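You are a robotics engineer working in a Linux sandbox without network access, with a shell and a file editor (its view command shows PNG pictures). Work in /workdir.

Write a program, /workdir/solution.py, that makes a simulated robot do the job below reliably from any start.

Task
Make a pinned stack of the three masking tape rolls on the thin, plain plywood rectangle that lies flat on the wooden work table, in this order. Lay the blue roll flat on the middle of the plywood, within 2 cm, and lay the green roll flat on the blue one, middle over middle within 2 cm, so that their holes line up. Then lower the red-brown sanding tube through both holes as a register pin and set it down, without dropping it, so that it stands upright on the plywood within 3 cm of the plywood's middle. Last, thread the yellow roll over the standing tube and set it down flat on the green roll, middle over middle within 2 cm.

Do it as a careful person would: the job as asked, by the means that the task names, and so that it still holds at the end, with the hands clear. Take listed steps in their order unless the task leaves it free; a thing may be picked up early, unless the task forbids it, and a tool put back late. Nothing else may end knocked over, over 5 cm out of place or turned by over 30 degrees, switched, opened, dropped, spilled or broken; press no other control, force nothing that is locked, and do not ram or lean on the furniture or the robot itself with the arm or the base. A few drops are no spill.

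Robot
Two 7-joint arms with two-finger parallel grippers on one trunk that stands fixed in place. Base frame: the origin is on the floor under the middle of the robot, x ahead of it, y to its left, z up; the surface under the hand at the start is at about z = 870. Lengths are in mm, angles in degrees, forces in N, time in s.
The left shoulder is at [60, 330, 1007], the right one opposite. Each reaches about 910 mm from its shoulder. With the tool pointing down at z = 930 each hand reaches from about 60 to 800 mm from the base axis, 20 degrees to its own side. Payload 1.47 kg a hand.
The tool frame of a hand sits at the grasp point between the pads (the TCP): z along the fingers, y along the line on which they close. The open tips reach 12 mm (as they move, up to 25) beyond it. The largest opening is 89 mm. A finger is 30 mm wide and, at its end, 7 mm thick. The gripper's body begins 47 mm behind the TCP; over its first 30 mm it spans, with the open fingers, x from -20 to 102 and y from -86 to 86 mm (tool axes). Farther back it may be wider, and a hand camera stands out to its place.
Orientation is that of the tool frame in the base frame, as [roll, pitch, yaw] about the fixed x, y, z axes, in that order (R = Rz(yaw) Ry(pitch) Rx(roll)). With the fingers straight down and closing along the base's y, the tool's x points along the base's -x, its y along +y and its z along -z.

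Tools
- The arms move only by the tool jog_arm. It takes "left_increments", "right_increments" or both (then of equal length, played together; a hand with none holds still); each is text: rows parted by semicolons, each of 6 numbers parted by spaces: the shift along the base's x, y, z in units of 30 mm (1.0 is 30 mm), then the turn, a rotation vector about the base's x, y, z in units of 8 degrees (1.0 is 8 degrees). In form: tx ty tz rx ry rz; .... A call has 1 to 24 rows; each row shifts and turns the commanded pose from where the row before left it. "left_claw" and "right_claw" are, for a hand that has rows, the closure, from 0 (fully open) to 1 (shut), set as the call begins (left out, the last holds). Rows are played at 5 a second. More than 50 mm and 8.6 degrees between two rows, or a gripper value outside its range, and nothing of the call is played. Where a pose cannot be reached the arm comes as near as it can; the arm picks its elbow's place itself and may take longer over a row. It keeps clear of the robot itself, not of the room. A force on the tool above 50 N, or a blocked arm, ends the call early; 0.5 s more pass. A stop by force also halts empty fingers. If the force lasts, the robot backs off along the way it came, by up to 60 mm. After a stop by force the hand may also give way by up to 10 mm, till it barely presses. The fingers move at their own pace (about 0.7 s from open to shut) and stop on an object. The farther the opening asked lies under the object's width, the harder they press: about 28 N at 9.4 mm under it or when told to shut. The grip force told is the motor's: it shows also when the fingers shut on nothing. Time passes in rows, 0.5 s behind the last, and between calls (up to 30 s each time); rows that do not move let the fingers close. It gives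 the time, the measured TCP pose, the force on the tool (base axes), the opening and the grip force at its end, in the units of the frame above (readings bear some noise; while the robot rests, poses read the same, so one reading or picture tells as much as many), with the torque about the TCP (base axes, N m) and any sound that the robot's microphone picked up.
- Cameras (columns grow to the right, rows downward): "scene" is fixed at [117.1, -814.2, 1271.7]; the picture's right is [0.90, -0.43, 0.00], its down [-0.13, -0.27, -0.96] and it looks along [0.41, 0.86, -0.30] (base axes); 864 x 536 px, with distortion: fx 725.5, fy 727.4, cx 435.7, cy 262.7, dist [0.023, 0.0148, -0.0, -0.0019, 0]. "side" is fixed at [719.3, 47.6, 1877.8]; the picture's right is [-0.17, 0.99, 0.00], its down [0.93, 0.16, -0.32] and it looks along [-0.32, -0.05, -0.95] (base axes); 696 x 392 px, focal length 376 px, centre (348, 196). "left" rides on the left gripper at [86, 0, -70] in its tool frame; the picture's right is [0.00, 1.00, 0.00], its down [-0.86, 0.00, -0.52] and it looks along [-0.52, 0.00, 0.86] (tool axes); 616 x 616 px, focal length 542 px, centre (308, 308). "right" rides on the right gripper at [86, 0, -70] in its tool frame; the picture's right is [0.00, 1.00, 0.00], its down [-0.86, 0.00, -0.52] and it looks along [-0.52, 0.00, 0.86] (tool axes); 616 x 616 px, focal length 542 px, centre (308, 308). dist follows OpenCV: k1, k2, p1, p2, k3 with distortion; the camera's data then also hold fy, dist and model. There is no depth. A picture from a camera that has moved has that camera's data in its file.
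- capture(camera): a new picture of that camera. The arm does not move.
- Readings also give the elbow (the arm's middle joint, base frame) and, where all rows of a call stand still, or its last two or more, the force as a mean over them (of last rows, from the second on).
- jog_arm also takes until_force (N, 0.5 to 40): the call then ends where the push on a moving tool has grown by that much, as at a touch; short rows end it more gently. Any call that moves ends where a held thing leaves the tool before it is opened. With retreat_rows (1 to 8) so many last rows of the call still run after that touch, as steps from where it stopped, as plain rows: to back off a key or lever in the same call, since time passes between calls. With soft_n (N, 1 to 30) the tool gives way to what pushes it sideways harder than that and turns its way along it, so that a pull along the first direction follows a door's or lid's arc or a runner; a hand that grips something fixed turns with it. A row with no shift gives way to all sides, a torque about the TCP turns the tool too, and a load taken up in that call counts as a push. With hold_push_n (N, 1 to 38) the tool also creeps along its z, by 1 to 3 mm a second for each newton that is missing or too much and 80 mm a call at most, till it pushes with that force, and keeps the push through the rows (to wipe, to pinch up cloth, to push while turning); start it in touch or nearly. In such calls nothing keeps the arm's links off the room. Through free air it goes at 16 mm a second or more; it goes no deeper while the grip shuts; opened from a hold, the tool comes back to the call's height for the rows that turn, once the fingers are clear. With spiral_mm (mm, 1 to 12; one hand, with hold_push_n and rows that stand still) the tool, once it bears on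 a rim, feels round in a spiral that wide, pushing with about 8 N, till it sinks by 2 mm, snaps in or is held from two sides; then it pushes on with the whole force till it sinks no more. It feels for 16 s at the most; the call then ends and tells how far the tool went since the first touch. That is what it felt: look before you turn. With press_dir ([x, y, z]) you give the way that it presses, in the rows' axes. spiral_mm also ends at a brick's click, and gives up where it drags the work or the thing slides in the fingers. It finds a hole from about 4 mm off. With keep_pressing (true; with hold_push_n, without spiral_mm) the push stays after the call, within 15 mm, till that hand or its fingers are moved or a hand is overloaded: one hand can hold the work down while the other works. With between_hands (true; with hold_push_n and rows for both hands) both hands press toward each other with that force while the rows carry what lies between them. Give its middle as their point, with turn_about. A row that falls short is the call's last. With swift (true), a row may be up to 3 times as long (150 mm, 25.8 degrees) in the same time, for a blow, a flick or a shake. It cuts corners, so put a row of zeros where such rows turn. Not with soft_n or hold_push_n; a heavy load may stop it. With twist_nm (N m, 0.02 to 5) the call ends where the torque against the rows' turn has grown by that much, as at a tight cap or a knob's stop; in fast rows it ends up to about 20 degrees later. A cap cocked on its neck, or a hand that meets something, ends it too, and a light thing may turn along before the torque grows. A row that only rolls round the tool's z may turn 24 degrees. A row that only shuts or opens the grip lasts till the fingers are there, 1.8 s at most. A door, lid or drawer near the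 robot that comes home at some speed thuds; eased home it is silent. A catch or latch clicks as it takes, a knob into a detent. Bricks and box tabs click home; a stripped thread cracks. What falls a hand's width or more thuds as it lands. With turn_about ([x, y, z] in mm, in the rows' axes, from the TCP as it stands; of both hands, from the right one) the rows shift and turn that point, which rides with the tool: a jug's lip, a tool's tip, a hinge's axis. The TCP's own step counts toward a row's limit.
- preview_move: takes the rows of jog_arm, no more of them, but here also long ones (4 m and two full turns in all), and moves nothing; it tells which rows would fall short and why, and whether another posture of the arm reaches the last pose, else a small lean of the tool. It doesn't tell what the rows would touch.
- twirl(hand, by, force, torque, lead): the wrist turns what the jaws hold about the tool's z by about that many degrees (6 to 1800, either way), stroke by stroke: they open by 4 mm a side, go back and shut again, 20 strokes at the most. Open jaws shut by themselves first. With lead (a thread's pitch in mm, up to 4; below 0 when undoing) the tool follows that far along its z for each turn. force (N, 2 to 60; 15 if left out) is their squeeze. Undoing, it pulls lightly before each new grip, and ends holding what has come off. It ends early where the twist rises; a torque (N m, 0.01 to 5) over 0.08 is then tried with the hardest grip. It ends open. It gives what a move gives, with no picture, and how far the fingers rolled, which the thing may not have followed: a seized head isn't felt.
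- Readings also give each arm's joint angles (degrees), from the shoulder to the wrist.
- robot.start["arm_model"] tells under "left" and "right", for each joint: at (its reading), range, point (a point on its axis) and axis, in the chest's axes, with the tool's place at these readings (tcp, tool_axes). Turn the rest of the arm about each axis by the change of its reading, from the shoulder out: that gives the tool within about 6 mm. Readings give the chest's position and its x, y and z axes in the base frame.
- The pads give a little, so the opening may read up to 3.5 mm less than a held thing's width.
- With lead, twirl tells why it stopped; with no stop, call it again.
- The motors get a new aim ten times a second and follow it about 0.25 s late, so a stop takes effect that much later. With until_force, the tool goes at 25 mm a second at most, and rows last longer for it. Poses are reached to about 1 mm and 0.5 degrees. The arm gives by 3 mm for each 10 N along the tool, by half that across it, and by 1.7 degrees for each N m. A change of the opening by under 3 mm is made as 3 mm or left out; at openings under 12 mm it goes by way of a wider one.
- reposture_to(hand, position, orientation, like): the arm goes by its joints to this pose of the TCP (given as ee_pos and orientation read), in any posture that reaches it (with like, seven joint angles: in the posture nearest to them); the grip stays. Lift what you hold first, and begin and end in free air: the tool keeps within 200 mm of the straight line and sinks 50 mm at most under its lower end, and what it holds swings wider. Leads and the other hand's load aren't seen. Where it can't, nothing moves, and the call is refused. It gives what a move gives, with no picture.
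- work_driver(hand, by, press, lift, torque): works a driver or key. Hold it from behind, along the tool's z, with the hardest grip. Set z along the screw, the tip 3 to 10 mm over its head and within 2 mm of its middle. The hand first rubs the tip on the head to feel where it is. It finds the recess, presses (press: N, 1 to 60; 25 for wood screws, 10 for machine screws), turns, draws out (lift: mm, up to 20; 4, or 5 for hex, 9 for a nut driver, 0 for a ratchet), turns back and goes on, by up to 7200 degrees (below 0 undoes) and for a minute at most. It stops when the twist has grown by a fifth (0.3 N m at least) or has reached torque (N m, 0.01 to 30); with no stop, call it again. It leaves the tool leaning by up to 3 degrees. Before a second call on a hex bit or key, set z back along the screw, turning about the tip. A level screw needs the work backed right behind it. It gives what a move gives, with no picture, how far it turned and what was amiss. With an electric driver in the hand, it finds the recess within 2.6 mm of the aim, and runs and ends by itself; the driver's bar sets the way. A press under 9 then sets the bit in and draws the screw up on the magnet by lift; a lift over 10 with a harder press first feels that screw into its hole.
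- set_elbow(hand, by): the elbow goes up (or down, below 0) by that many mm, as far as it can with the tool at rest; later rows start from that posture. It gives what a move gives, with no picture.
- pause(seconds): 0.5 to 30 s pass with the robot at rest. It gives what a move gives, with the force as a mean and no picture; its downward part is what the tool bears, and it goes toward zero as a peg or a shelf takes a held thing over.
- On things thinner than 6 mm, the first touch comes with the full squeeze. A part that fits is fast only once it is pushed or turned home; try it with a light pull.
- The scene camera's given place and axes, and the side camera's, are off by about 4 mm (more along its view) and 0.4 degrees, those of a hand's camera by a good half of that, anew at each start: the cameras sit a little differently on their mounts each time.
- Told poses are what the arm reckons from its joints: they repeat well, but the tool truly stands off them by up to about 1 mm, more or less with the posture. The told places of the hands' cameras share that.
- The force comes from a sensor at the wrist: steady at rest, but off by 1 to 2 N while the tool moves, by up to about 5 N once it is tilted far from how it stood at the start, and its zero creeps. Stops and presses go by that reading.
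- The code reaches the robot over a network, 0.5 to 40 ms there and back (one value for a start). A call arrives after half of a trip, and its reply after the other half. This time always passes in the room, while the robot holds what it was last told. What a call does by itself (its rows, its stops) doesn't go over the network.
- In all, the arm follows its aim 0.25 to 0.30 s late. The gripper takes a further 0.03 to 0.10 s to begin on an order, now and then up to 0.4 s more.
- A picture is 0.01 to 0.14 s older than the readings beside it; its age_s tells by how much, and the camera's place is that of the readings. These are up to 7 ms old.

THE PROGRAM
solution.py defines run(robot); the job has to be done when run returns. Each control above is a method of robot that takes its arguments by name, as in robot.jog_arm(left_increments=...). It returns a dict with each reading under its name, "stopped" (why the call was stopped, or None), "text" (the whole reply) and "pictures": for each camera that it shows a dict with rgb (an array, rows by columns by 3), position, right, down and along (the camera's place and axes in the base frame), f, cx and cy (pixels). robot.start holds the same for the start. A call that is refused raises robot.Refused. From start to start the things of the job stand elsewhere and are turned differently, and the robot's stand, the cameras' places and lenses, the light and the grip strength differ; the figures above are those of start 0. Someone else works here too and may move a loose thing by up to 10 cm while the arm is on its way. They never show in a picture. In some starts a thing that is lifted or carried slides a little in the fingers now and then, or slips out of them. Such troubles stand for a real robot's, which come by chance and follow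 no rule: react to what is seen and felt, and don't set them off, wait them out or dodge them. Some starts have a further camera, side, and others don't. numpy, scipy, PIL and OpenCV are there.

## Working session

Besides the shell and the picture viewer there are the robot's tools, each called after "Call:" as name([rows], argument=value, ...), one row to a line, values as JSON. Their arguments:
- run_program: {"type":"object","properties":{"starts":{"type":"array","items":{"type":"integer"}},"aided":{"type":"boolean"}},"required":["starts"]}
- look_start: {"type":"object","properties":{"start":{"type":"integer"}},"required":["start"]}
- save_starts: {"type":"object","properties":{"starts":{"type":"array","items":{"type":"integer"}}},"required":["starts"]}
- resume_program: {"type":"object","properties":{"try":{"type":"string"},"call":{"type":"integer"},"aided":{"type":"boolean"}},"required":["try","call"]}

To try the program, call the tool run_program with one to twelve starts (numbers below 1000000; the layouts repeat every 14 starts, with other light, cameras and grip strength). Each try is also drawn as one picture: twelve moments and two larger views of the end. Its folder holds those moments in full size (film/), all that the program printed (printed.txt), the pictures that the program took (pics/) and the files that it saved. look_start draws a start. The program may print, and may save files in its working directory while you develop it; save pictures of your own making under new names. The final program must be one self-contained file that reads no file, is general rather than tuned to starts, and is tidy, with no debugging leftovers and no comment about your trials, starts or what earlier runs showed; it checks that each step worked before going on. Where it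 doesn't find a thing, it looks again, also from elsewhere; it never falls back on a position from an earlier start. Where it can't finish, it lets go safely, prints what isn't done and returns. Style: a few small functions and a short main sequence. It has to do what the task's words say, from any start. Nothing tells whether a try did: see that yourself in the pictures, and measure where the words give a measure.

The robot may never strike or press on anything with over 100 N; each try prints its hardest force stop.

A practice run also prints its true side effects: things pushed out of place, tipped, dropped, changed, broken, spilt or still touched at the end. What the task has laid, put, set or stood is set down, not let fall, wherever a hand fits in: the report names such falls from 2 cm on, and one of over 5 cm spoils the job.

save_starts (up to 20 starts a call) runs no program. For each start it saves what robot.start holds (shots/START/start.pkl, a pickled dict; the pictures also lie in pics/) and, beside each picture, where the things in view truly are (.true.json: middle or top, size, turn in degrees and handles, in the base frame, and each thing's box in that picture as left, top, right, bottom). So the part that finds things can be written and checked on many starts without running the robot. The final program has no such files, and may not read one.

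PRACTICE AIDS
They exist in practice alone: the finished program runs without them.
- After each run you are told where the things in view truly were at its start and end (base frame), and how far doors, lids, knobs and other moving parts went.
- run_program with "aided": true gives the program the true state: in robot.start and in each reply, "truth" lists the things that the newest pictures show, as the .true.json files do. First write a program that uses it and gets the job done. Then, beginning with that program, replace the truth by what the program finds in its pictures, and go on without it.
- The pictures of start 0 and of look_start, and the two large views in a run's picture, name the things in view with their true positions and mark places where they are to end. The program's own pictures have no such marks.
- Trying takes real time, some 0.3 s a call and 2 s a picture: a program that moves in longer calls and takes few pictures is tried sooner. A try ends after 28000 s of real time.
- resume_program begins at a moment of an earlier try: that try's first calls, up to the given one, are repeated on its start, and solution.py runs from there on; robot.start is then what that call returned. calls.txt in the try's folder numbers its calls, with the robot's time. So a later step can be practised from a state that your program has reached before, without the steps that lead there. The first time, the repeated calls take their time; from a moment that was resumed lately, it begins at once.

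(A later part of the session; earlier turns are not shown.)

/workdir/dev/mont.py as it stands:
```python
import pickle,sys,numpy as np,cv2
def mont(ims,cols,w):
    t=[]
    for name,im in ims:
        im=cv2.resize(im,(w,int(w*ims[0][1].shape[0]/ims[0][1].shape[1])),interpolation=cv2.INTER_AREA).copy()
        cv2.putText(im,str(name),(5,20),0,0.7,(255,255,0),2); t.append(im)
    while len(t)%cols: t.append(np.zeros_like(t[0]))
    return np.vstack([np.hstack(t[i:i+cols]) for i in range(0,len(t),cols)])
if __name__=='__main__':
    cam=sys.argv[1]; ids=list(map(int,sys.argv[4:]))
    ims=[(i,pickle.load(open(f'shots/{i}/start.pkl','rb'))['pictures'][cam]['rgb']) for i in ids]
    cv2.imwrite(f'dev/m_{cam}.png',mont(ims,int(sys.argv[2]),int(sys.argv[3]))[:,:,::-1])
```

Call:
run_program(starts=[0,1,3,4,5,7,8,9,10,11,12,13], aided=true)

```text
start 0: the program ran to its end; ended at 15 s after 10 calls; force stops 0; side effects: none; picture: runs/003_start0/film.png
truly, at the start (base frame, mm): masking tape roll middle [751.0, -30.0, 882.0], turned -88.0 degrees; plywood template middle [455.0, -151.0, 873.0], turned 8.0 degrees; masking tape roll middle [576.0, 36.0, 882.0], turned 81.0 degrees; sanding sleeve middle [298.0, 190.0, 925.0], turned 87.0 degrees; masking tape roll middle [590.0, 170.0, 882.0], turned 90.0 degrees; wide parts organizer second latch middle [363.0, 373.0, 963.0], turned to 0.0 degrees (shut 0.0, open 55.0); upper parts organizer second latch middle [395.0, 545.0, 1078.0], turned to 0.0 degrees (shut 0.0, open 55.0); hold-down block middle [640.0, -300.0, 900.0], turned -100.0 degrees; routing jig middle [395.0, -480.0, 895.0], turned 88.0 degrees
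truly, at the end (base frame, mm): masking tape roll middle [751.0, -30.0, 882.0], turned -88.0 degrees; plywood template middle [455.0, -151.0, 873.0], turned 8.0 degrees; masking tape roll middle [576.0, 36.0, 882.0], turned 81.0 degrees; sanding sleeve middle [298.0, 190.0, 925.0], turned 87.0 degrees; masking tape roll middle [590.0, 170.0, 882.0], turned 90.0 degrees; wide parts organizer second latch middle [363.0, 373.0, 963.0], turned to 0.0 degrees (shut 0.0, open 55.0); upper parts organizer second latch middle [395.0, 545.0, 1078.0], turned to 0.0 degrees (shut 0.0, open 55.0)
truly, parts that move: wide parts organizer second latch turns from 0 (shut) to 55 (open) degrees: 0 at the start, 0 to 0 on the way, 0 at the end; upper parts organizer second latch turns from 0 (shut) to 55 (open) degrees: 0 at the start, 0 to 0 on the way, 0 at the end
left move [ 410.  200. 1340.] 0 40 err [ 0.2 -0.4  0.9] [-0.  -0.2 -0.1] F [0.0, 0.1, -0.1] w 88.8 0.1 J [19.6, -33.6, 6.5, 100.4, -13.3, 76.5, 24.9] elb [-54.0, 364.1, 1280.0] t 6.3 None
right move [ 410. -200. 1340.] 0 40 err [0.6 0.9 1.3] [0.1 0.2 0.1] F [-0.2, 0.4, 0.1] w 88.8 0.2 J [14.7, -33.6, 8.9, 99.9, -10.2, 76.6, 22.8] elb [-56.9, -351.9, 1280.1] t 12.4 None
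left grip 20 -> 20.0 0.0 F [-0.1, 0.0, -0.1] [0.0, -0.02, 0.0] t 14.1
right grip 20 -> 19.5 0.0 F [-0.1, 0.5, 0.0] [-0.05, -0.02, -0.05] t 15.4

start 1: the program ran to its end; ended at 15 s after 10 calls; force stops 0; side effects: none; picture: runs/003_start1/film.png
truly, at the start (base frame, mm): masking tape roll middle [659.0, -171.0, 882.0], turned -155.0 degrees; plywood template middle [358.0, -93.0, 873.0], turned -108.0 degrees; masking tape roll middle [674.0, -14.0, 882.0], turned 175.0 degrees; sanding sleeve middle [392.0, 167.0, 925.0], turned 165.0 degrees; masking tape roll middle [539.0, 136.0, 882.0], turned 178.0 degrees; wide parts organizer second latch middle [363.0, 323.0, 963.0], turned to 0.0 degrees (shut 0.0, open 55.0); upper parts organizer second latch middle [395.0, 495.0, 1078.0], turned to 0.0 degrees (shut 0.0, open 55.0); wide parts organizer lid middle [535.0, 500.0, 976.0], turned to -0.0 degrees (shut 0.0, open 110.0); hold-down block middle [640.0, -350.0, 900.0], turned -100.0 degrees
truly, at the end (base frame, mm): masking tape roll middle [659.0, -171.0, 882.0], turned -155.0 degrees; plywood template middle [358.0, -93.0, 873.0], turned -108.0 degrees; masking tape roll middle [674.0, -14.0, 882.0], turned 175.0 degrees; sanding sleeve middle [392.0, 167.0, 925.0], turned 165.0 degrees; masking tape roll middle [539.0, 136.0, 882.0], turned 178.0 degrees; upper parts organizer second latch middle [395.0, 495.0, 1078.0], turned to 0.0 degrees (shut 0.0, open 55.0); wide parts organizer second latch middle [363.0, 323.0, 963.0], turned to 0.0 degrees (shut 0.0, open 55.0)
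truly, parts that move: wide parts organizer second latch turns from 0 (shut) to 55 (open) degrees: 0 at the start, 0 to 0 on the way, 0 at the end; upper parts organizer second latch turns from 0 (shut) to 55 (open) degrees: 0 at the start, 0 to 0 on the way, 0 at the end; wide parts organizer lid turns from 0 (shut) to 110 (open) degrees: -0 at the start, -0 to -0 on the way, -0 at the end
left move [ 410.  200. 1340.] 0 40 err [-0.2 -0.1  0.3] [0.1 0.1 0.2] F [2.5, 0.7, 0.1] w 88.7 0.1 J [0.7, -35.7, 15.5, 100.6, -1.7, 75.5, 16.5] elb [-70.1, 318.0, 1274.0] t 6.1 None
right move [ 410. -200. 1340.] 0 40 err [ 0.6 -0.8  0.6] [ 0.1 -0.2  0.2] F [-0.3, 0.7, 0.1] w 88.7 0.0 J [16.7, -33.9, 7.8, 100.5, -11.5, 76.2, 23.5] elb [-57.0, -358.1, 1278.8] t 12.1 None
left grip 20 -> 20.1 0.1 F [2.6, 0.2, -0.2] [-0.03, 0.27, 0.0] t 13.4
right grip 20 -> 20.1 0.1 F [0.0, 0.8, -0.1] [-0.08, 0.0, -0.08] t 14.8

start 3: the program ran to its end; ended at 13 s after 10 calls; force stops 0; side effects: none; picture: runs/003_start3/film.png
truly, at the start (base frame, mm): masking tape roll middle [781.0, -129.0, 882.0], turned 60.0 degrees; plywood template middle [389.0, -58.0, 873.0], turned 79.0 degrees; masking tape roll middle [574.0, 47.0, 882.0], turned 86.0 degrees; sanding sleeve middle [288.0, 372.0, 925.0], turned 96.0 degrees; masking tape roll middle [779.0, 141.0, 882.0], turned 129.0 degrees; wide parts organizer second latch middle [363.0, 373.0, 963.0], turned to 0.0 degrees (shut 0.0, open 55.0); upper parts organizer second latch middle [395.0, 545.0, 1078.0], turned to 0.0 degrees (shut 0.0, open 55.0); routing jig middle [395.0, -480.0, 895.0], turned 88.0 degrees; wide parts organizer lid middle [535.0, 550.0, 976.0], turned to -0.0 degrees (shut 0.0,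 open 110.0); wide parts organizer middle [536.0, 542.0, 918.0], turned -83.0 degrees; work table middle upper drawer middle [438.0, 190.0, 713.0], slid to 0.0 (shut 0.0, open 320.0); hold-down block middle [725.0, -490.0, 900.0], turned 100.0 degrees; upper parts organizer lid middle [575.0, 645.0, 1091.0], turned to -0.0 degrees (shut 0.0, open 110.0); upper parts organizer middle [576.0, 637.0, 1033.0], turned -82.0 degrees; upper parts organizer first latch middle [374.0, 692.0, 1078.0], turned to 0.0 degrees (shut 0.0, open 55.0)
truly, at the end (base frame, mm): masking tape roll middle [781.0, -129.0, 882.0], turned 60.0 degrees; plywood template middle [389.0, -58.0, 873.0], turned 79.0 degrees; masking tape roll middle [574.0, 47.0, 882.0], turned 86.0 degrees; sanding sleeve middle [288.0, 372.0, 925.0], turned 96.0 degrees; masking tape roll middle [779.0, 141.0, 882.0], turned 129.0 degrees; routing jig middle [395.0, -480.0, 895.0], turned 88.0 degrees; wide parts organizer second latch middle [363.0, 373.0, 963.0], turned to 0.0 degrees (shut 0.0, open 55.0); hold-down block middle [640.0, -300.0, 900.0], turned -100.0 degrees; hold-down block middle [725.0, -490.0, 900.0], turned 100.0 degrees; upper parts organizer second latch middle [395.0, 545.0, 1078.0], turned to 0.0 degrees (shut 0.0, open 55.0)
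truly, parts that move: wide parts organizer second latch turns from 0 (shut) to 55 (open) degrees: 0 at the start, 0 to 0 on the way, 0 at the end; upper parts organizer second latch turns from 0 (shut) to 55 (open) degrees: 0 at the start, 0 to 0 on the way, 0 at the end; wide parts organizer lid turns from 0 (shut) to 110 (open) degrees: -0 at the start, -0 to -0 on the way, -0 at the end; work table middle upper drawer slides from 0 (shut) to 320 (open) mm: 0 at the start, 0 to 0 on the way, 0 at the end; upper parts organizer lid turns from 0 (shut) to 110 (open) degrees: -0 at the start, -0 to -0 on the way, -0 at the end; upper parts organizer first latch turns from 0 (shut) to 55 (open) degrees: 0 at the start, 0 to 0 on the way, 0 at the end
left move [ 410.  200. 1340.] 0 40 err [1.5 0.3 0.5] [0.1 0.1 0.4] F [0.2, 0.4, -0.4] w 88.8 0.1 J [1.6, -35.2, 15.1, 100.3, -2.5, 75.5, 17.1] elb [-68.1, 320.0, 1275.9] t 6.2 None
right move [ 410. -200. 1340.] 0 40 err [  40.4 -293.7 -123.6] [-27.7  16.4 116.6] F [-0.1, -0.4, 0.2] w 88.8 0.1 J [9.4, 57.4, -134.0, 54.9, 78.5, 155.3, 175.7] elb [290.1, -330.0, 1196.0] t 9.7 None
left grip 20 -> 20.0 0.1 F [-0.1, 0.0, -0.3] [0.01, -0.04, 0.01] t 11.1
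right grip 20 -> 20.0 0.1 F [0.0, -0.2, 0.0] [0.04, 0.0, 0.0] t 12.5

start 4: the program ran to its end; ended at 15 s after 10 calls; force stops 0; side effects: none; picture: runs/003_start4/film.png
truly, at the start (base frame, mm): masking tape roll middle [617.0, -181.0, 882.0], turned -7.0 degrees; plywood template middle [403.0, -146.0, 873.0], turned 74.0 degrees; masking tape roll middle [660.0, -26.0, 882.0], turned 88.0 degrees; sanding sleeve middle [529.0, 125.0, 925.0], turned -149.0 degrees; masking tape roll middle [807.0, 63.0, 882.0], turned -119.0 degrees; wide parts organizer second latch middle [413.0, 323.0, 963.0], turned to 0.0 degrees (shut 0.0, open 55.0); upper parts organizer second latch middle [445.0, 495.0, 1078.0], turned to 0.0 degrees (shut 0.0, open 55.0); routing jig middle [445.0, -530.0, 895.0], turned 88.0 degrees
truly, at the end (base frame, mm): masking tape roll middle [617.0, -181.0, 882.0], turned -7.0 degrees; plywood template middle [403.0, -146.0, 873.0], turned 74.0 degrees; masking tape roll middle [660.0, -26.0, 882.0], turned 88.0 degrees; sanding sleeve middle [529.0, 125.0, 925.0], turned -149.0 degrees; masking tape roll middle [807.0, 63.0, 882.0], turned -119.0 degrees; upper parts organizer second latch middle [445.0, 495.0, 1078.0], turned to 0.0 degrees (shut 0.0, open 55.0); wide parts organizer second latch middle [413.0, 323.0, 963.0], turned to 0.0 degrees (shut 0.0, open 55.0)
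truly, parts that move: wide parts organizer second latch turns from 0 (shut) to 55 (open) degrees: 0 at the start, 0 to 0 on the way, 0 at the end; upper parts organizer second latch turns from 0 (shut) to 55 (open) degrees: 0 at the start, 0 to 0 on the way, 0 at the end
left move [ 410.  200. 1340.] 0 40 err [-1.2  1.   0.6] [-0.2 -0.1 -0. ] F [0.5, 0.1, 0.0] w 88.8 0.1 J [-4.4, -37.0, 17.4, 100.9, 1.9, 75.4, 13.6] elb [-75.2, 304.0, 1271.0] t 6.1 None
right move [ 410. -200. 1340.] 0 40 err [ 1.5 -0.2 -0.9] [-0.2 -0.1  0.2] F [0.5, -0.3, -0.6] w 88.8 0.1 J [12.1, -34.3, 10.1, 100.9, -8.8, 75.5, 21.4] elb [-62.0, -347.0, 1278.0] t 12.4 None
left grip 20 -> 19.5 0.0 F [0.1, -0.4, 0.0] [0.0, 0.02, 0.08] t 13.8
right grip 20 -> 20.0 0.0 F [0.6, -0.3, -0.8] [0.02, -0.02, 0.04] t 15.2

start 5: the program ran to its end; ended at 15 s after 10 calls; force stops 0; side effects: none; picture: runs/003_start5/film.png
truly, at the start (base frame, mm): masking tape roll middle [561.0, -124.0, 882.0], turned 173.0 degrees; plywood template middle [315.0, -8.0, 873.0], turned 89.0 degrees; masking tape roll middle [561.0, 7.0, 882.0], turned 93.0 degrees; sanding sleeve middle [486.0, 211.0, 925.0], turned -64.0 degrees; masking tape roll middle [710.0, 169.0, 882.0], turned 144.0 degrees; wide parts organizer second latch middle [317.0, 371.0, 963.0], turned to 0.0 degrees (shut 0.0, open 55.0); hold-down block middle [590.0, -300.0, 900.0], turned -100.0 degrees; routing jig middle [345.0, -480.0, 895.0], turned 88.0 degrees; spring clamp middle [680.0, -359.0, 879.0], turned 170.0 degrees; parts tub middle [700.0, -255.0, 895.0], turned 93.0 degrees; hold-down block middle [675.0, -490.0, 900.0], turned 100.0 degrees; upper parts organizer second latch middle [346.0,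 543.0, 1078.0], turned to 0.0 degrees (shut 0.0, open 55.0); work table middle upper drawer middle [388.0, 190.0, 713.0], slid to 0.0 (shut 0.0, open 320.0); work table left upper drawer middle [388.0, -269.0, 713.0], slid to 0.0 (shut 0.0, open 320.0); wide parts organizer lid middle [487.0, 549.0, 976.0], turned to -0.0 degrees (shut 0.0, open 110.0); wide parts organizer middle [488.0, 541.0, 918.0], turned -83.0 degrees
truly, at the end (base frame, mm): masking tape roll middle [561.0, -124.0, 882.0], turned 173.0 degrees; plywood template middle [315.0, -8.0, 873.0], turned 89.0 degrees; masking tape roll middle [561.0, 7.0, 882.0], turned 93.0 degrees; sanding sleeve middle [486.0, 211.0, 925.0], turned -64.0 degrees; masking tape roll middle [710.0, 169.0, 882.0], turned 144.0 degrees; wide parts organizer second latch middle [317.0, 371.0, 963.0], turned to 0.0 degrees (shut 0.0, open 55.0); upper parts organizer second latch middle [346.0, 543.0, 1078.0], turned to 0.0 degrees (shut 0.0, open 55.0)
truly, parts that move: wide parts organizer second latch turns from 0 (shut) to 55 (open) degrees: 0 at the start, 0 to 0 on the way, 0 at the end; upper parts organizer second latch turns from 0 (shut) to 55 (open) degrees: 0 at the start, 0 to 0 on the way, 0 at the end; work table middle upper drawer slides from 0 (shut) to 320 (open) mm: 0 at the start, 0 to 0 on the way, 0 at the end; work table left upper drawer slides from 0 (shut) to 320 (open) mm: 0 at the start, 0 to 0 on the way, 0 at the end; wide parts organizer lid turns from 0 (shut) to 110 (open) degrees: -0 at the start, -0 to -0 on the way, -0 at the end
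left move [ 410.  200. 1340.] 0 40 err [-0.3  1.3 -0.1] [-0.2  0.  -0.3] F [-1.0, 0.9, -0.6] w 89.0 0.1 J [8.1, -35.0, 11.7, 100.9, -6.0, 75.5, 19.3] elb [-66.1, 337.0, 1277.0] t 6.2 None
right move [ 410. -200. 1340.] 0 40 err [1.2 0.4 0.5] [ 0.2 -0.2 -0. ] F [-0.5, -2.1, -0.8] w 89.0 0.0 J [17.5, -33.8, 7.4, 100.6, -12.0, 76.1, 24.2] elb [-56.0, -360.0, 1278.9] t 12.5 None
left grip 20 -> 19.8 0.0 F [-1.4, 0.9, -0.7] [-0.11, -0.22, -0.09] t 13.8
right grip 20 -> 19.8 0.1 F [-0.7, -2.2, -0.7] [0.26, -0.15, 0.22] t 15.1

start 7: the program ran to its end; ended at 15 s after 10 calls; force stops 0; side effects: none; picture: runs/003_start7/film.png
truly, at the start (base frame, mm): masking tape roll middle [697.0, -56.0, 882.0], turned 37.0 degrees; plywood template middle [309.0, 47.0, 873.0], turned 110.0 degrees; masking tape roll middle [524.0, 84.0, 882.0], turned -94.0 degrees; sanding sleeve middle [480.0, 272.0, 925.0], turned -145.0 degrees; masking tape roll middle [694.0, 153.0, 882.0], turned 134.0 degrees; wide parts organizer second latch middle [313.0, 423.0, 963.0], turned to 0.0 degrees (shut 0.0, open 55.0); routing jig middle [345.0, -430.0, 895.0], turned 88.0 degrees; hold-down block middle [590.0, -250.0, 900.0], turned -100.0 degrees; upper parts organizer second latch middle [345.0, 595.0, 1078.0], turned to 0.0 degrees (shut 0.0, open 55.0); spring clamp middle [680.0, -309.0, 879.0], turned 170.0 degrees; hold-down block middle [675.0, -440.0, 900.0], turned 100.0 degrees; parts tub middle [700.0, -205.0, 895.0], turned 93.0 degrees; wide parts organizer lid middle [485.0, 600.0, 976.0], turned to -0.0 degrees (shut 0.0, open 110.0); wide parts organizer middle [486.0, 592.0, 918.0], turned -83.0 degrees; upper parts organizer lid middle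 [525.0, 695.0, 1091.0], turned to -0.0 degrees (shut 0.0, open 110.0)
truly, at the end (base frame, mm): masking tape roll middle [697.0, -56.0, 882.0], turned 37.0 degrees; plywood template middle [309.0, 47.0, 873.0], turned 110.0 degrees; masking tape roll middle [524.0, 84.0, 882.0], turned -94.0 degrees; sanding sleeve middle [480.0, 272.0, 925.0], turned -145.0 degrees; masking tape roll middle [694.0, 153.0, 882.0], turned 134.0 degrees
truly, parts that move: wide parts organizer second latch turns from 0 (shut) to 55 (open) degrees: 0 at the start, 0 to 0 on the way, 0 at the end; upper parts organizer second latch turns from 0 (shut) to 55 (open) degrees: 0 at the start, 0 to 0 on the way, 0 at the end; wide parts organizer lid turns from 0 (shut) to 110 (open) degrees: -0 at the start, -0 to -0 on the way, -0 at the end; upper parts organizer lid turns from 0 (shut) to 110 (open) degrees: -0 at the start, -0 to -0 on the way, -0 at the end
left move [ 410.  200. 1340.] 0 40 err [-0.5 -0.4  1. ] [ 0.   0.2 -0.1] F [0.0, 0.1, -0.1] w 89.0 0.2 J [6.8, -34.7, 12.6, 100.3, -5.5, 76.0, 19.2] elb [-65.1, 333.1, 1277.0] t 6.4 None
right move [ 410. -200. 1340.] 0 40 err [-0.5  0.3 -2.2] [-0.   0.3  0.1] F [0.3, -0.1, 0.0] w 89.0 0.1 J [12.3, -34.3, 10.0, 100.8, -8.7, 76.1, 21.7] elb [-62.1, -346.9, 1278.0] t 12.4 None
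left grip 20 -> 19.5 0.1 F [0.2, 0.1, -0.1] [0.0, 0.02, -0.01] t 13.6
right grip 20 -> 19.8 0.0 F [0.2, -0.2, 0.1] [0.04, 0.03, 0.02] t 14.9

start 8: the program ran to its end; ended at 15 s after 10 calls; force stops 0; side effects: none; picture: runs/003_start8/film.png
truly, at the start (base frame, mm): masking tape roll middle [655.0, -153.0, 882.0], turned -118.0 degrees; plywood template middle [449.0, 60.0, 873.0], turned -84.0 degrees; masking tape roll middle [620.0, 14.0, 882.0], turned -179.0 degrees; sanding sleeve middle [554.0, 228.0, 925.0], turned -89.0 degrees; masking tape roll middle [688.0, 175.0, 882.0], turned 121.0 degrees; wide parts organizer second latch middle [413.0, 373.0, 963.0], turned to 0.0 degrees (shut 0.0, open 55.0); upper parts organizer second latch middle [445.0, 545.0, 1078.0], turned to 0.0 degrees (shut 0.0, open 55.0); work table middle upper drawer middle [488.0, 190.0, 713.0], slid to 0.0 (shut 0.0, open 320.0)
truly, at the end (base frame, mm): masking tape roll middle [655.0, -153.0, 882.0], turned -118.0 degrees; plywood template middle [449.0, 60.0, 873.0], turned -84.0 degrees; masking tape roll middle [620.0, 14.0, 882.0], turned -179.0 degrees; sanding sleeve middle [554.0, 228.0, 925.0], turned -89.0 degrees; masking tape roll middle [688.0, 175.0, 882.0], turned 121.0 degrees; wide parts organizer second latch middle [413.0, 373.0, 963.0], turned to 0.0 degrees (shut 0.0, open 55.0); upper parts organizer second latch middle [445.0, 545.0, 1078.0], turned to 0.0 degrees (shut 0.0, open 55.0)
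truly, parts that move: wide parts organizer second latch turns from 0 (shut) to 55 (open) degrees: 0 at the start, 0 to 0 on the way, 0 at the end; upper parts organizer second latch turns from 0 (shut) to 55 (open) degrees: 0 at the start, 0 to 0 on the way, 0 at the end; work table middle upper drawer slides from 0 (shut) to 320 (open) mm: 0 at the start, 0 to 0 on the way, 0 at the end
left move [ 410.  200. 1340.] 0 40 err [ 0.6 -0.8  0.6] [ 0.  -0.2  0.1] F [-0.7, -0.5, -1.3] w 88.8 0.0 J [8.7, -34.7, 11.8, 100.7, -6.8, 75.4, 20.3] elb [-65.1, 338.2, 1277.0] t 6.3 None
right move [ 410. -200. 1340.] 0 40 err [ 0.1 -1.1  0.9] [-0.1 -0.1  0. ] F [-0.5, 0.2, 0.5] w 88.8 0.1 J [-0.5, -36.0, 15.8, 100.7, -0.8, 75.3, 15.5] elb [-71.1, -315.0, 1274.0] t 12.6 None
left grip 20 -> 19.5 0.0 F [-0.7, -0.2, -1.5] [0.03, -0.2, 0.05] t 13.8
right grip 20 -> 19.5 0.1 F [-0.3, 0.2, 0.5] [-0.04, 0.01, 0.01] t 15.2

start 9: the program ran to its end; ended at 15 s after 10 calls; force stops 0; side effects: none; picture: runs/003_start9/film.png
truly, at the start (base frame, mm): masking tape roll middle [751.0, -173.0, 882.0], turned 139.0 degrees; plywood template middle [374.0, -137.0, 873.0], turned -90.0 degrees; masking tape roll middle [706.0, -2.0, 882.0], turned -74.0 degrees; sanding sleeve middle [440.0, 117.0, 925.0], turned 109.0 degrees; masking tape roll middle [555.0, 77.0, 882.0], turned 9.0 degrees; wide parts organizer second latch middle [363.0, 273.0, 963.0], turned to 0.0 degrees (shut 0.0, open 55.0); upper parts organizer second latch middle [395.0, 445.0, 1078.0], turned to 0.0 degrees (shut 0.0, open 55.0); hold-down block middle [640.0, -400.0, 900.0], turned -100.0 degrees; routing jig middle [395.0, -580.0, 895.0], turned 88.0 degrees; wide parts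 organizer lid middle [535.0, 450.0, 976.0], turned to -0.0 degrees (shut 0.0, open 110.0); parts tub middle [750.0, -355.0, 895.0], turned 93.0 degrees; wide parts organizer middle [536.0, 442.0, 918.0], turned -83.0 degrees
truly, at the end (base frame, mm): masking tape roll middle [751.0, -173.0, 882.0], turned 139.0 degrees; plywood template middle [374.0, -137.0, 873.0], turned -90.0 degrees; masking tape roll middle [706.0, -2.0, 882.0], turned -74.0 degrees; sanding sleeve middle [440.0, 117.0, 925.0], turned 109.0 degrees; masking tape roll middle [555.0, 77.0, 882.0], turned 9.0 degrees; upper parts organizer second latch middle [395.0, 445.0, 1078.0], turned to 0.0 degrees (shut 0.0, open 55.0); wide parts organizer second latch middle [363.0, 273.0, 963.0], turned to 0.0 degrees (shut 0.0, open 55.0)
truly, parts that move: wide parts organizer second latch turns from 0 (shut) to 55 (open) degrees: 0 at the start, 0 to 0 on the way, 0 at the end; upper parts organizer second latch turns from 0 (shut) to 55 (open) degrees: 0 at the start, 0 to 0 on the way, 0 at the end; wide parts organizer lid turns from 0 (shut) to 110 (open) degrees: -0 at the start, -0 to -0 on the way, -0 at the end
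left move [ 410.  200. 1340.] 0 40 err [0.  1.1 1. ] [-0.2  0.1 -0.1] F [-0.4, -0.5, 0.0] w 88.9 0.1 J [14.1, -34.1, 8.9, 100.3, -9.8, 76.3, 22.3] elb [-60.0, 352.0, 1278.9] t 6.2 None
right move [ 410. -200. 1340.] 0 40 err [-0.3 -0.4 -0.9] [ 0.1 -0.   0.1] F [0.1, -0.6, 0.3] w 88.9 0.1 J [21.9, -33.7, 5.3, 100.7, -14.6, 76.8, 25.9] elb [-52.0, -370.0, 1279.9] t 12.4 None
left grip 20 -> 19.6 0.1 F [-0.5, -0.4, -0.1] [0.05, -0.06, 0.05] t 13.8
right grip 20 -> 19.6 0.1 F [0.1, -0.5, 0.4] [0.06, 0.06, 0.06] t 15.2

start 10: the program ran to its end; ended at 14 s after 10 calls; force stops 0; side effects: none; picture: runs/003_start10/film.png
truly, at the start (base frame, mm): masking tape roll middle [803.0, -73.0, 882.0], turned 68.0 degrees; plywood template middle [428.0, -38.0, 873.0], turned 110.0 degrees; masking tape roll middle [622.0, -2.0, 882.0], turned -94.0 degrees; sanding sleeve middle [375.0, 162.0, 925.0], turned -50.0 degrees; masking tape roll middle [667.0, 166.0, 882.0], turned 38.0 degrees; routing jig middle [445.0, -480.0, 895.0], turned 88.0 degrees; wide parts organizer second latch middle [413.0, 373.0, 963.0], turned to 0.0 degrees (shut 0.0, open 55.0); upper parts organizer second latch middle [445.0, 545.0, 1078.0], turned to 0.0 degrees (shut 0.0, open 55.0); hold-down block middle [775.0, -490.0, 900.0], turned 100.0 degrees
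truly, at the end (base frame, mm): masking tape roll middle [803.0, -73.0, 882.0], turned 68.0 degrees; plywood template middle [428.0, -38.0, 873.0], turned 110.0 degrees; masking tape roll middle [622.0, -2.0, 882.0], turned -94.0 degrees; sanding sleeve middle [375.0, 162.0, 925.0], turned -50.0 degrees; masking tape roll middle [667.0, 166.0, 882.0], turned 38.0 degrees; routing jig middle [445.0, -480.0, 895.0], turned 88.0 degrees; wide parts organizer second latch middle [413.0, 373.0, 963.0], turned to 0.0 degrees (shut 0.0, open 55.0); hold-down block middle [690.0, -300.0, 900.0], turned -100.0 degrees; upper parts organizer second latch middle [445.0, 545.0, 1078.0], turned to 0.0 degrees (shut 0.0, open 55.0); hold-down block middle [775.0, -490.0, 900.0], turned 100.0 degrees
truly, parts that move: wide parts organizer second latch turns from 0 (shut) to 55 (open) degrees: 0 at the start, 0 to 0 on the way, 0 at the end; upper parts organizer second latch turns from 0 (shut) to 55 (open) degrees: 0 at the start, 0 to 0 on the way, 0 at the end
left move [ 410.  200. 1340.] 0 40 err [ 0.9 -1.1 -0.3] [ 0.   0.1 -0.2] F [0.4, 0.4, -0.2] w 88.7 0.1 J [1.1, -35.5, 15.3, 100.6, -1.8, 75.3, 16.4] elb [-69.1, 319.0, 1275.1] t 6.2 None
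right move [ 410. -200. 1340.] 0 40 err [  28.7 -280.9 -162.9] [-23.3  16.4 107.9] F [0.3, -0.3, 0.3] w 88.7 0.0 J [16.5, 65.5, -136.0, 71.6, 71.5, 154.4, 175.3] elb [310.9, -293.8, 1163.1] t 11.3 None
left grip 20 -> 20.1 0.0 F [0.3, 0.3, -0.1] [-0.03, 0.01, -0.03] t 12.7
right grip 20 -> 19.6 0.0 F [0.3, -0.4, 0.1] [0.05, 0.04, 0.01] t 14.1

start 11: the program ran to its end; ended at 13 s after 10 calls; force stops 0; side effects: none; picture: runs/003_start11/film.png
truly, at the start (base frame, mm): masking tape roll middle [650.0, -88.0, 882.0], turned 103.0 degrees; plywood template middle [365.0, 42.0, 873.0], turned 89.0 degrees; masking tape roll middle [620.0, 75.0, 882.0], turned -38.0 degrees; sanding sleeve middle [404.0, 205.0, 925.0], turned -107.0 degrees; masking tape roll middle [605.0, 235.0, 882.0], turned -178.0 degrees; routing jig middle [395.0, -430.0, 895.0], turned 88.0 degrees; wide parts organizer second latch middle [363.0, 423.0, 963.0], turned to 0.0 degrees (shut 0.0, open 55.0); upper parts organizer second latch middle [395.0, 595.0, 1078.0], turned to 0.0 degrees (shut 0.0, open 55.0); hold-down block middle [725.0, -440.0, 900.0], turned 100.0 degrees; hold-down block middle [640.0, -250.0, 900.0], turned -100.0 degrees
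truly, at the end (base frame, mm): masking tape roll middle [650.0, -88.0, 882.0], turned 103.0 degrees; plywood template middle [365.0, 42.0, 873.0], turned 89.0 degrees; masking tape roll middle [620.0, 75.0, 882.0], turned -38.0 degrees; sanding sleeve middle [404.0, 205.0, 925.0], turned -107.0 degrees; masking tape roll middle [605.0, 235.0, 882.0], turned -178.0 degrees; routing jig middle [395.0, -430.0, 895.0], turned 88.0 degrees; hold-down block middle [640.0, -250.0, 900.0], turned -100.0 degrees; wide parts organizer second latch middle [363.0, 423.0, 963.0], turned to 0.0 degrees (shut 0.0, open 55.0); hold-down block middle [725.0, -440.0, 900.0], turned 100.0 degrees
truly, parts that move: wide parts organizer second latch turns from 0 (shut) to 55 (open) degrees: 0 at the start, 0 to 0 on the way, 0 at the end; upper parts organizer second latch turns from 0 (shut) to 55 (open) degrees: 0 at the start, 0 to 0 on the way, 0 at the end
left move [ 410.  200. 1340.] 0 40 err [0.4 0.8 0.1] [-0.1 -0.3  0.1] F [-0.3, -0.1, 1.3] w 88.8 0.0 J [11.6, -34.6, 10.3, 101.0, -8.5, 75.5, 21.5] elb [-63.0, 346.1, 1278.0] t 6.2 None
right move [ 410. -200. 1340.] 0 40 err [  -9.8 -211.4 -141.1] [-22.8  16.3 107.2] F [0.1, -0.1, 0.0] w 88.8 0.0 J [-148.5, -62.9, 40.6, 79.5, 58.8, 154.4, 175.3] elb [285.1, -232.1, 1175.9] t 9.8 None
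left grip 20 -> 19.7 0.0 F [-0.6, -0.1, 1.6] [-0.07, 0.1, -0.02] t 11.2
right grip 20 -> 19.7 0.1 F [0.0, -0.1, -0.1] [0.01, 0.02, 0.0] t 12.5

start 12: the program ran to its end; ended at 15 s after 10 calls; force stops 0; side effects: none; picture: runs/003_start12/film.png
truly, at the start (base frame, mm): masking tape roll middle [560.0, -138.0, 882.0], turned 149.0 degrees; plywood template middle [347.0, -80.0, 873.0], turned -84.0 degrees; masking tape roll middle [771.0, 32.0, 882.0], turned 170.0 degrees; sanding sleeve middle [379.0, 178.0, 925.0], turned -70.0 degrees; masking tape roll middle [703.0, 175.0, 882.0], turned -95.0 degrees; wide parts organizer second latch middle [363.0, 373.0, 963.0], turned to 0.0 degrees (shut 0.0, open 55.0); routing jig middle [395.0, -480.0, 895.0], turned 88.0 degrees; hold-down block middle [640.0, -300.0, 900.0], turned -100.0 degrees; upper parts organizer second latch middle [395.0, 545.0, 1078.0], turned to 0.0 degrees (shut 0.0, open 55.0)
truly, at the end (base frame, mm): masking tape roll middle [560.0, -138.0, 882.0], turned 149.0 degrees; plywood template middle [347.0, -80.0, 873.0], turned -84.0 degrees; masking tape roll middle [771.0, 32.0, 882.0], turned 170.0 degrees; sanding sleeve middle [379.0, 178.0, 925.0], turned -70.0 degrees; masking tape roll middle [703.0, 175.0, 882.0], turned -95.0 degrees; wide parts organizer second latch middle [363.0, 373.0, 963.0], turned to 0.0 degrees (shut 0.0, open 55.0); upper parts organizer second latch middle [395.0, 545.0, 1078.0], turned to 0.0 degrees (shut 0.0, open 55.0)
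truly, parts that move: wide parts organizer second latch turns from 0 (shut) to 55 (open) degrees: 0 at the start, 0 to 0 on the way, 0 at the end; upper parts organizer second latch turns from 0 (shut) to 55 (open) degrees: 0 at the start, 0 to 0 on the way, 0 at the end
left move [ 410.  200. 1340.] 0 40 err [ 0.8 -1.3 -1.3] [ 0.1 -0.  -0. ] F [0.1, 1.5, 0.7] w 88.8 0.0 J [16.4, -33.8, 8.2, 100.8, -11.4, 76.0, 23.6] elb [-57.1, 357.0, 1279.0] t 6.1 None
right move [ 410. -200. 1340.] 0 40 err [ 1.2  0.1 -1.4] [-0.1  0.1 -0.1] F [0.2, -0.7, -0.2] w 88.8 0.1 J [15.1, -33.8, 8.7, 100.5, -10.7, 76.2, 23.1] elb [-58.0, -354.1, 1279.0] t 12.2 None
left grip 20 -> 19.6 0.0 F [0.2, 1.4, 0.6] [-0.16, 0.09, -0.14] t 13.6
right grip 20 -> 19.6 0.1 F [-0.2, -0.5, 0.1] [0.08, 0.0, 0.05] t 14.9

start 13: the program ran to its end; ended at 15 s after 10 calls; force stops 0; side effects: none; picture: runs/003_start13/film.png
truly, at the start (base frame, mm): masking tape roll middle [714.0, -32.0, 882.0], turned 4.0 degrees; plywood template middle [415.0, -17.0, 873.0], turned -90.0 degrees; masking tape roll middle [573.0, 60.0, 882.0], turned -85.0 degrees; sanding sleeve middle [395.0, 194.0, 925.0], turned 110.0 degrees; masking tape roll middle [797.0, 166.0, 882.0], turned 131.0 degrees; wide parts organizer second latch middle [413.0, 373.0, 963.0], turned to 0.0 degrees (shut 0.0, open 55.0); upper parts organizer second latch middle [445.0, 545.0, 1078.0], turned to 0.0 degrees (shut 0.0, open 55.0); work table middle upper drawer middle [488.0, 190.0, 713.0], slid to 0.0 (shut 0.0, open 320.0); hold-down block middle [690.0, -300.0, 900.0], turned -100.0 degrees
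truly, at the end (base frame, mm): masking tape roll middle [714.0, -32.0, 882.0], turned 4.0 degrees; plywood template middle [415.0, -17.0, 873.0], turned -90.0 degrees; masking tape roll middle [573.0, 60.0, 882.0], turned -85.0 degrees; sanding sleeve middle [395.0, 194.0, 925.0], turned 110.0 degrees; masking tape roll middle [797.0, 166.0, 882.0], turned 131.0 degrees; wide parts organizer second latch middle [413.0, 373.0, 963.0], turned to 0.0 degrees (shut 0.0, open 55.0); upper parts organizer second latch middle [445.0, 545.0, 1078.0], turned to 0.0 degrees (shut 0.0, open 55.0)
truly, parts that move: wide parts organizer second latch turns from 0 (shut) to 55 (open) degrees: 0 at the start, 0 to 0 on the way, 0 at the end; upper parts organizer second latch turns from 0 (shut) to 55 (open) degrees: 0 at the start, 0 to 0 on the way, 0 at the end; work table middle upper drawer slides from 0 (shut) to 320 (open) mm: 0 at the start, 0 to 0 on the way, 0 at the end
left move [ 410.  200. 1340.] 0 40 err [ 0.4 -0.7  0.7] [0.  0.1 0. ] F [0.0, 0.0, 0.0] w 88.7 0.1 J [16.7, -33.5, 8.0, 100.1, -11.6, 76.6, 23.8] elb [-56.2, 357.0, 1280.0] t 6.1 None
right move [ 410. -200. 1340.] 0 40 err [-0.4 -0.9  1.1] [ 0.2 -0.1  0.1] F [0.4, 0.2, -0.6] w 88.7 0.1 J [4.3, -35.4, 13.6, 100.7, -3.7, 75.4, 17.7] elb [-69.2, -327.1, 1274.9] t 12.1 None
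left grip 20 -> 19.5 0.1 F [0.3, 0.3, -0.1] [-0.04, 0.01, -0.02] t 13.5
right grip 20 -> 20.1 0.0 F [0.4, 0.3, -0.4] [-0.03, 0.03, -0.02] t 14.8
```

```bash
cd /workdir; python3 - <<'E'
import pickle
for i in range(20):
    s=pickle.load(open(f'shots/{i}/start.pkl','rb'))
    print(i,s['left_joint angles'],s['right_joint angles'],s['right_elbow'])
import glob,cv2,sys,numpy as np
sys.path.insert(0,'dev')
from mont import mont
ims=[]
for i in (0,4,7,9,13,8):
    f=sorted(glob.glob(f'runs/003_start{i}/pics/0*_left.png'))[1]; g=sorted(glob.glob(f'runs/003_start{i}/pics/0*_right.png'))[1]
    ims+=[(i,cv2.imread(f)),(i,cv2.imread(g))]
cv2.imwrite('dev/a.png',mont(ims,4,460))
E
```

```text
0 [74.0, -32.6, -29.8, 109.3, -15.8, 99.4, -134.3] [66.2, -24.9, -25.2, 102.5, -10.5, 100.1, -138.7] [48.1, -412.1, 1292.9]
1 [47.9, -19.0, -11.3, 108.7, -3.6, 90.1, -142.7] [70.2, -27.6, -27.5, 102.7, -12.6, 101.8, -137.1] [50.9, -427.0, 1288.0]
2 [46.5, -21.2, -10.8, 115.3, -3.9, 85.6, -143.2] [69.0, -31.7, -27.4, 113.8, -14.1, 94.8, -136.1] [42.1, -445.0, 1281.0]
3 [49.5, -29.9, -25.8, 119.6, -12.7, 87.9, -152.7] [-23.2, 11.7, -17.2, 72.0, 3.5, 96.7, 140.4] [154.0, -387.0, 1284.0]
4 [40.8, -18.6, -6.1, 103.7, -2.0, 94.8, -145.2] [66.7, -35.7, -25.6, 114.0, -14.9, 98.8, -137.0] [28.1, -460.9, 1272.1]
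5 [59.0, -28.8, -21.7, 120.8, -10.3, 86.4, -139.7] [67.6, -35.6, -47.9, 114.3, -25.6, 91.2, -154.9] [42.0, -476.0, 1265.8]
6 [62.6, -21.9, -22.7, 104.1, -8.3, 96.2, -139.5] [57.0, -23.6, -19.0, 106.3, -7.5, 96.1, -141.4] [35.2, -399.8, 1295.0]
7 [57.6, -39.1, -30.4, 117.6, -18.7, 97.1, -149.3] [60.9, -31.9, -44.6, 114.7, -21.8, 89.2, -158.7] [31.9, -455.0, 1276.0]
8 [60.7, -31.7, -22.7, 117.5, -11.7, 92.1, -139.3] [43.4, -12.4, -5.6, 97.6, -1.2, 94.7, -142.2] [55.0, -341.7, 1304.1]
9 [64.5, -23.3, -23.9, 101.2, -9.5, 100.1, -139.3] [77.4, -37.7, -41.8, 115.9, -24.1, 93.6, -139.6] [62.0, -482.0, 1263.1]
10 [50.5, -26.6, -15.5, 104.4, -7.0, 101.2, -144.8] [-36.4, 7.4, -3.7, 90.7, 0.2, 81.7, 140.0] [130.1, -386.0, 1291.0]
11 [67.4, -40.2, -25.2, 113.2, -16.4, 103.7, -136.3] [-51.6, -15.3, 15.4, 109.2, 4.0, 85.6, 142.9] [53.0, -299.0, 1303.1]
12 [69.0, -25.7, -27.3, 109.1, -11.5, 93.9, -136.7] [69.3, -30.4, -27.5, 111.4, -13.5, 95.9, -136.3] [44.9, -439.9, 1283.0]
13 [71.1, -37.7, -29.1, 119.2, -17.4, 94.6, -134.0] [48.7, -15.3, -10.7, 103.0, -2.8, 92.0, -141.8] [49.0, -357.1, 1303.0]
14 [74.9, -37.0, -30.0, 113.1, -17.7, 99.4, -133.0] [58.6, -20.2, -19.6, 109.9, -6.6, 89.3, -139.7] [46.9, -385.8, 1299.1]
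15 [87.0, -34.4, -48.2, 113.1, -24.8, 91.3, -136.2] [57.7, -20.2, -19.1, 101.0, -6.6, 98.2, -141.3] [45.0, -384.9, 1298.8]
16 [46.9, -20.4, -10.8, 114.8, -3.8, 85.3, -142.8] [69.9, -27.6, -27.6, 106.0, -12.5, 98.7, -136.8] [50.0, -426.8, 1288.1]
17 [62.2, -25.5, -22.7, 102.0, -9.7, 101.7, -140.4] [-24.1, 11.7, -16.1, 72.0, 3.3, 96.8, 140.5] [153.2, -388.1, 1284.0]
18 [37.4, -10.2, 0.1, 93.7, 0.0, 96.5, -142.5] [61.5, -31.5, -23.0, 115.3, -11.9, 94.0, -139.1] [24.9, -437.9, 1282.0]
19 [60.6, -35.8, -23.4, 121.9, -13.3, 91.6, -139.0] [64.0, -32.5, -45.7, 111.8, -22.7, 92.1, -157.7] [38.0, -459.9, 1274.2]
```

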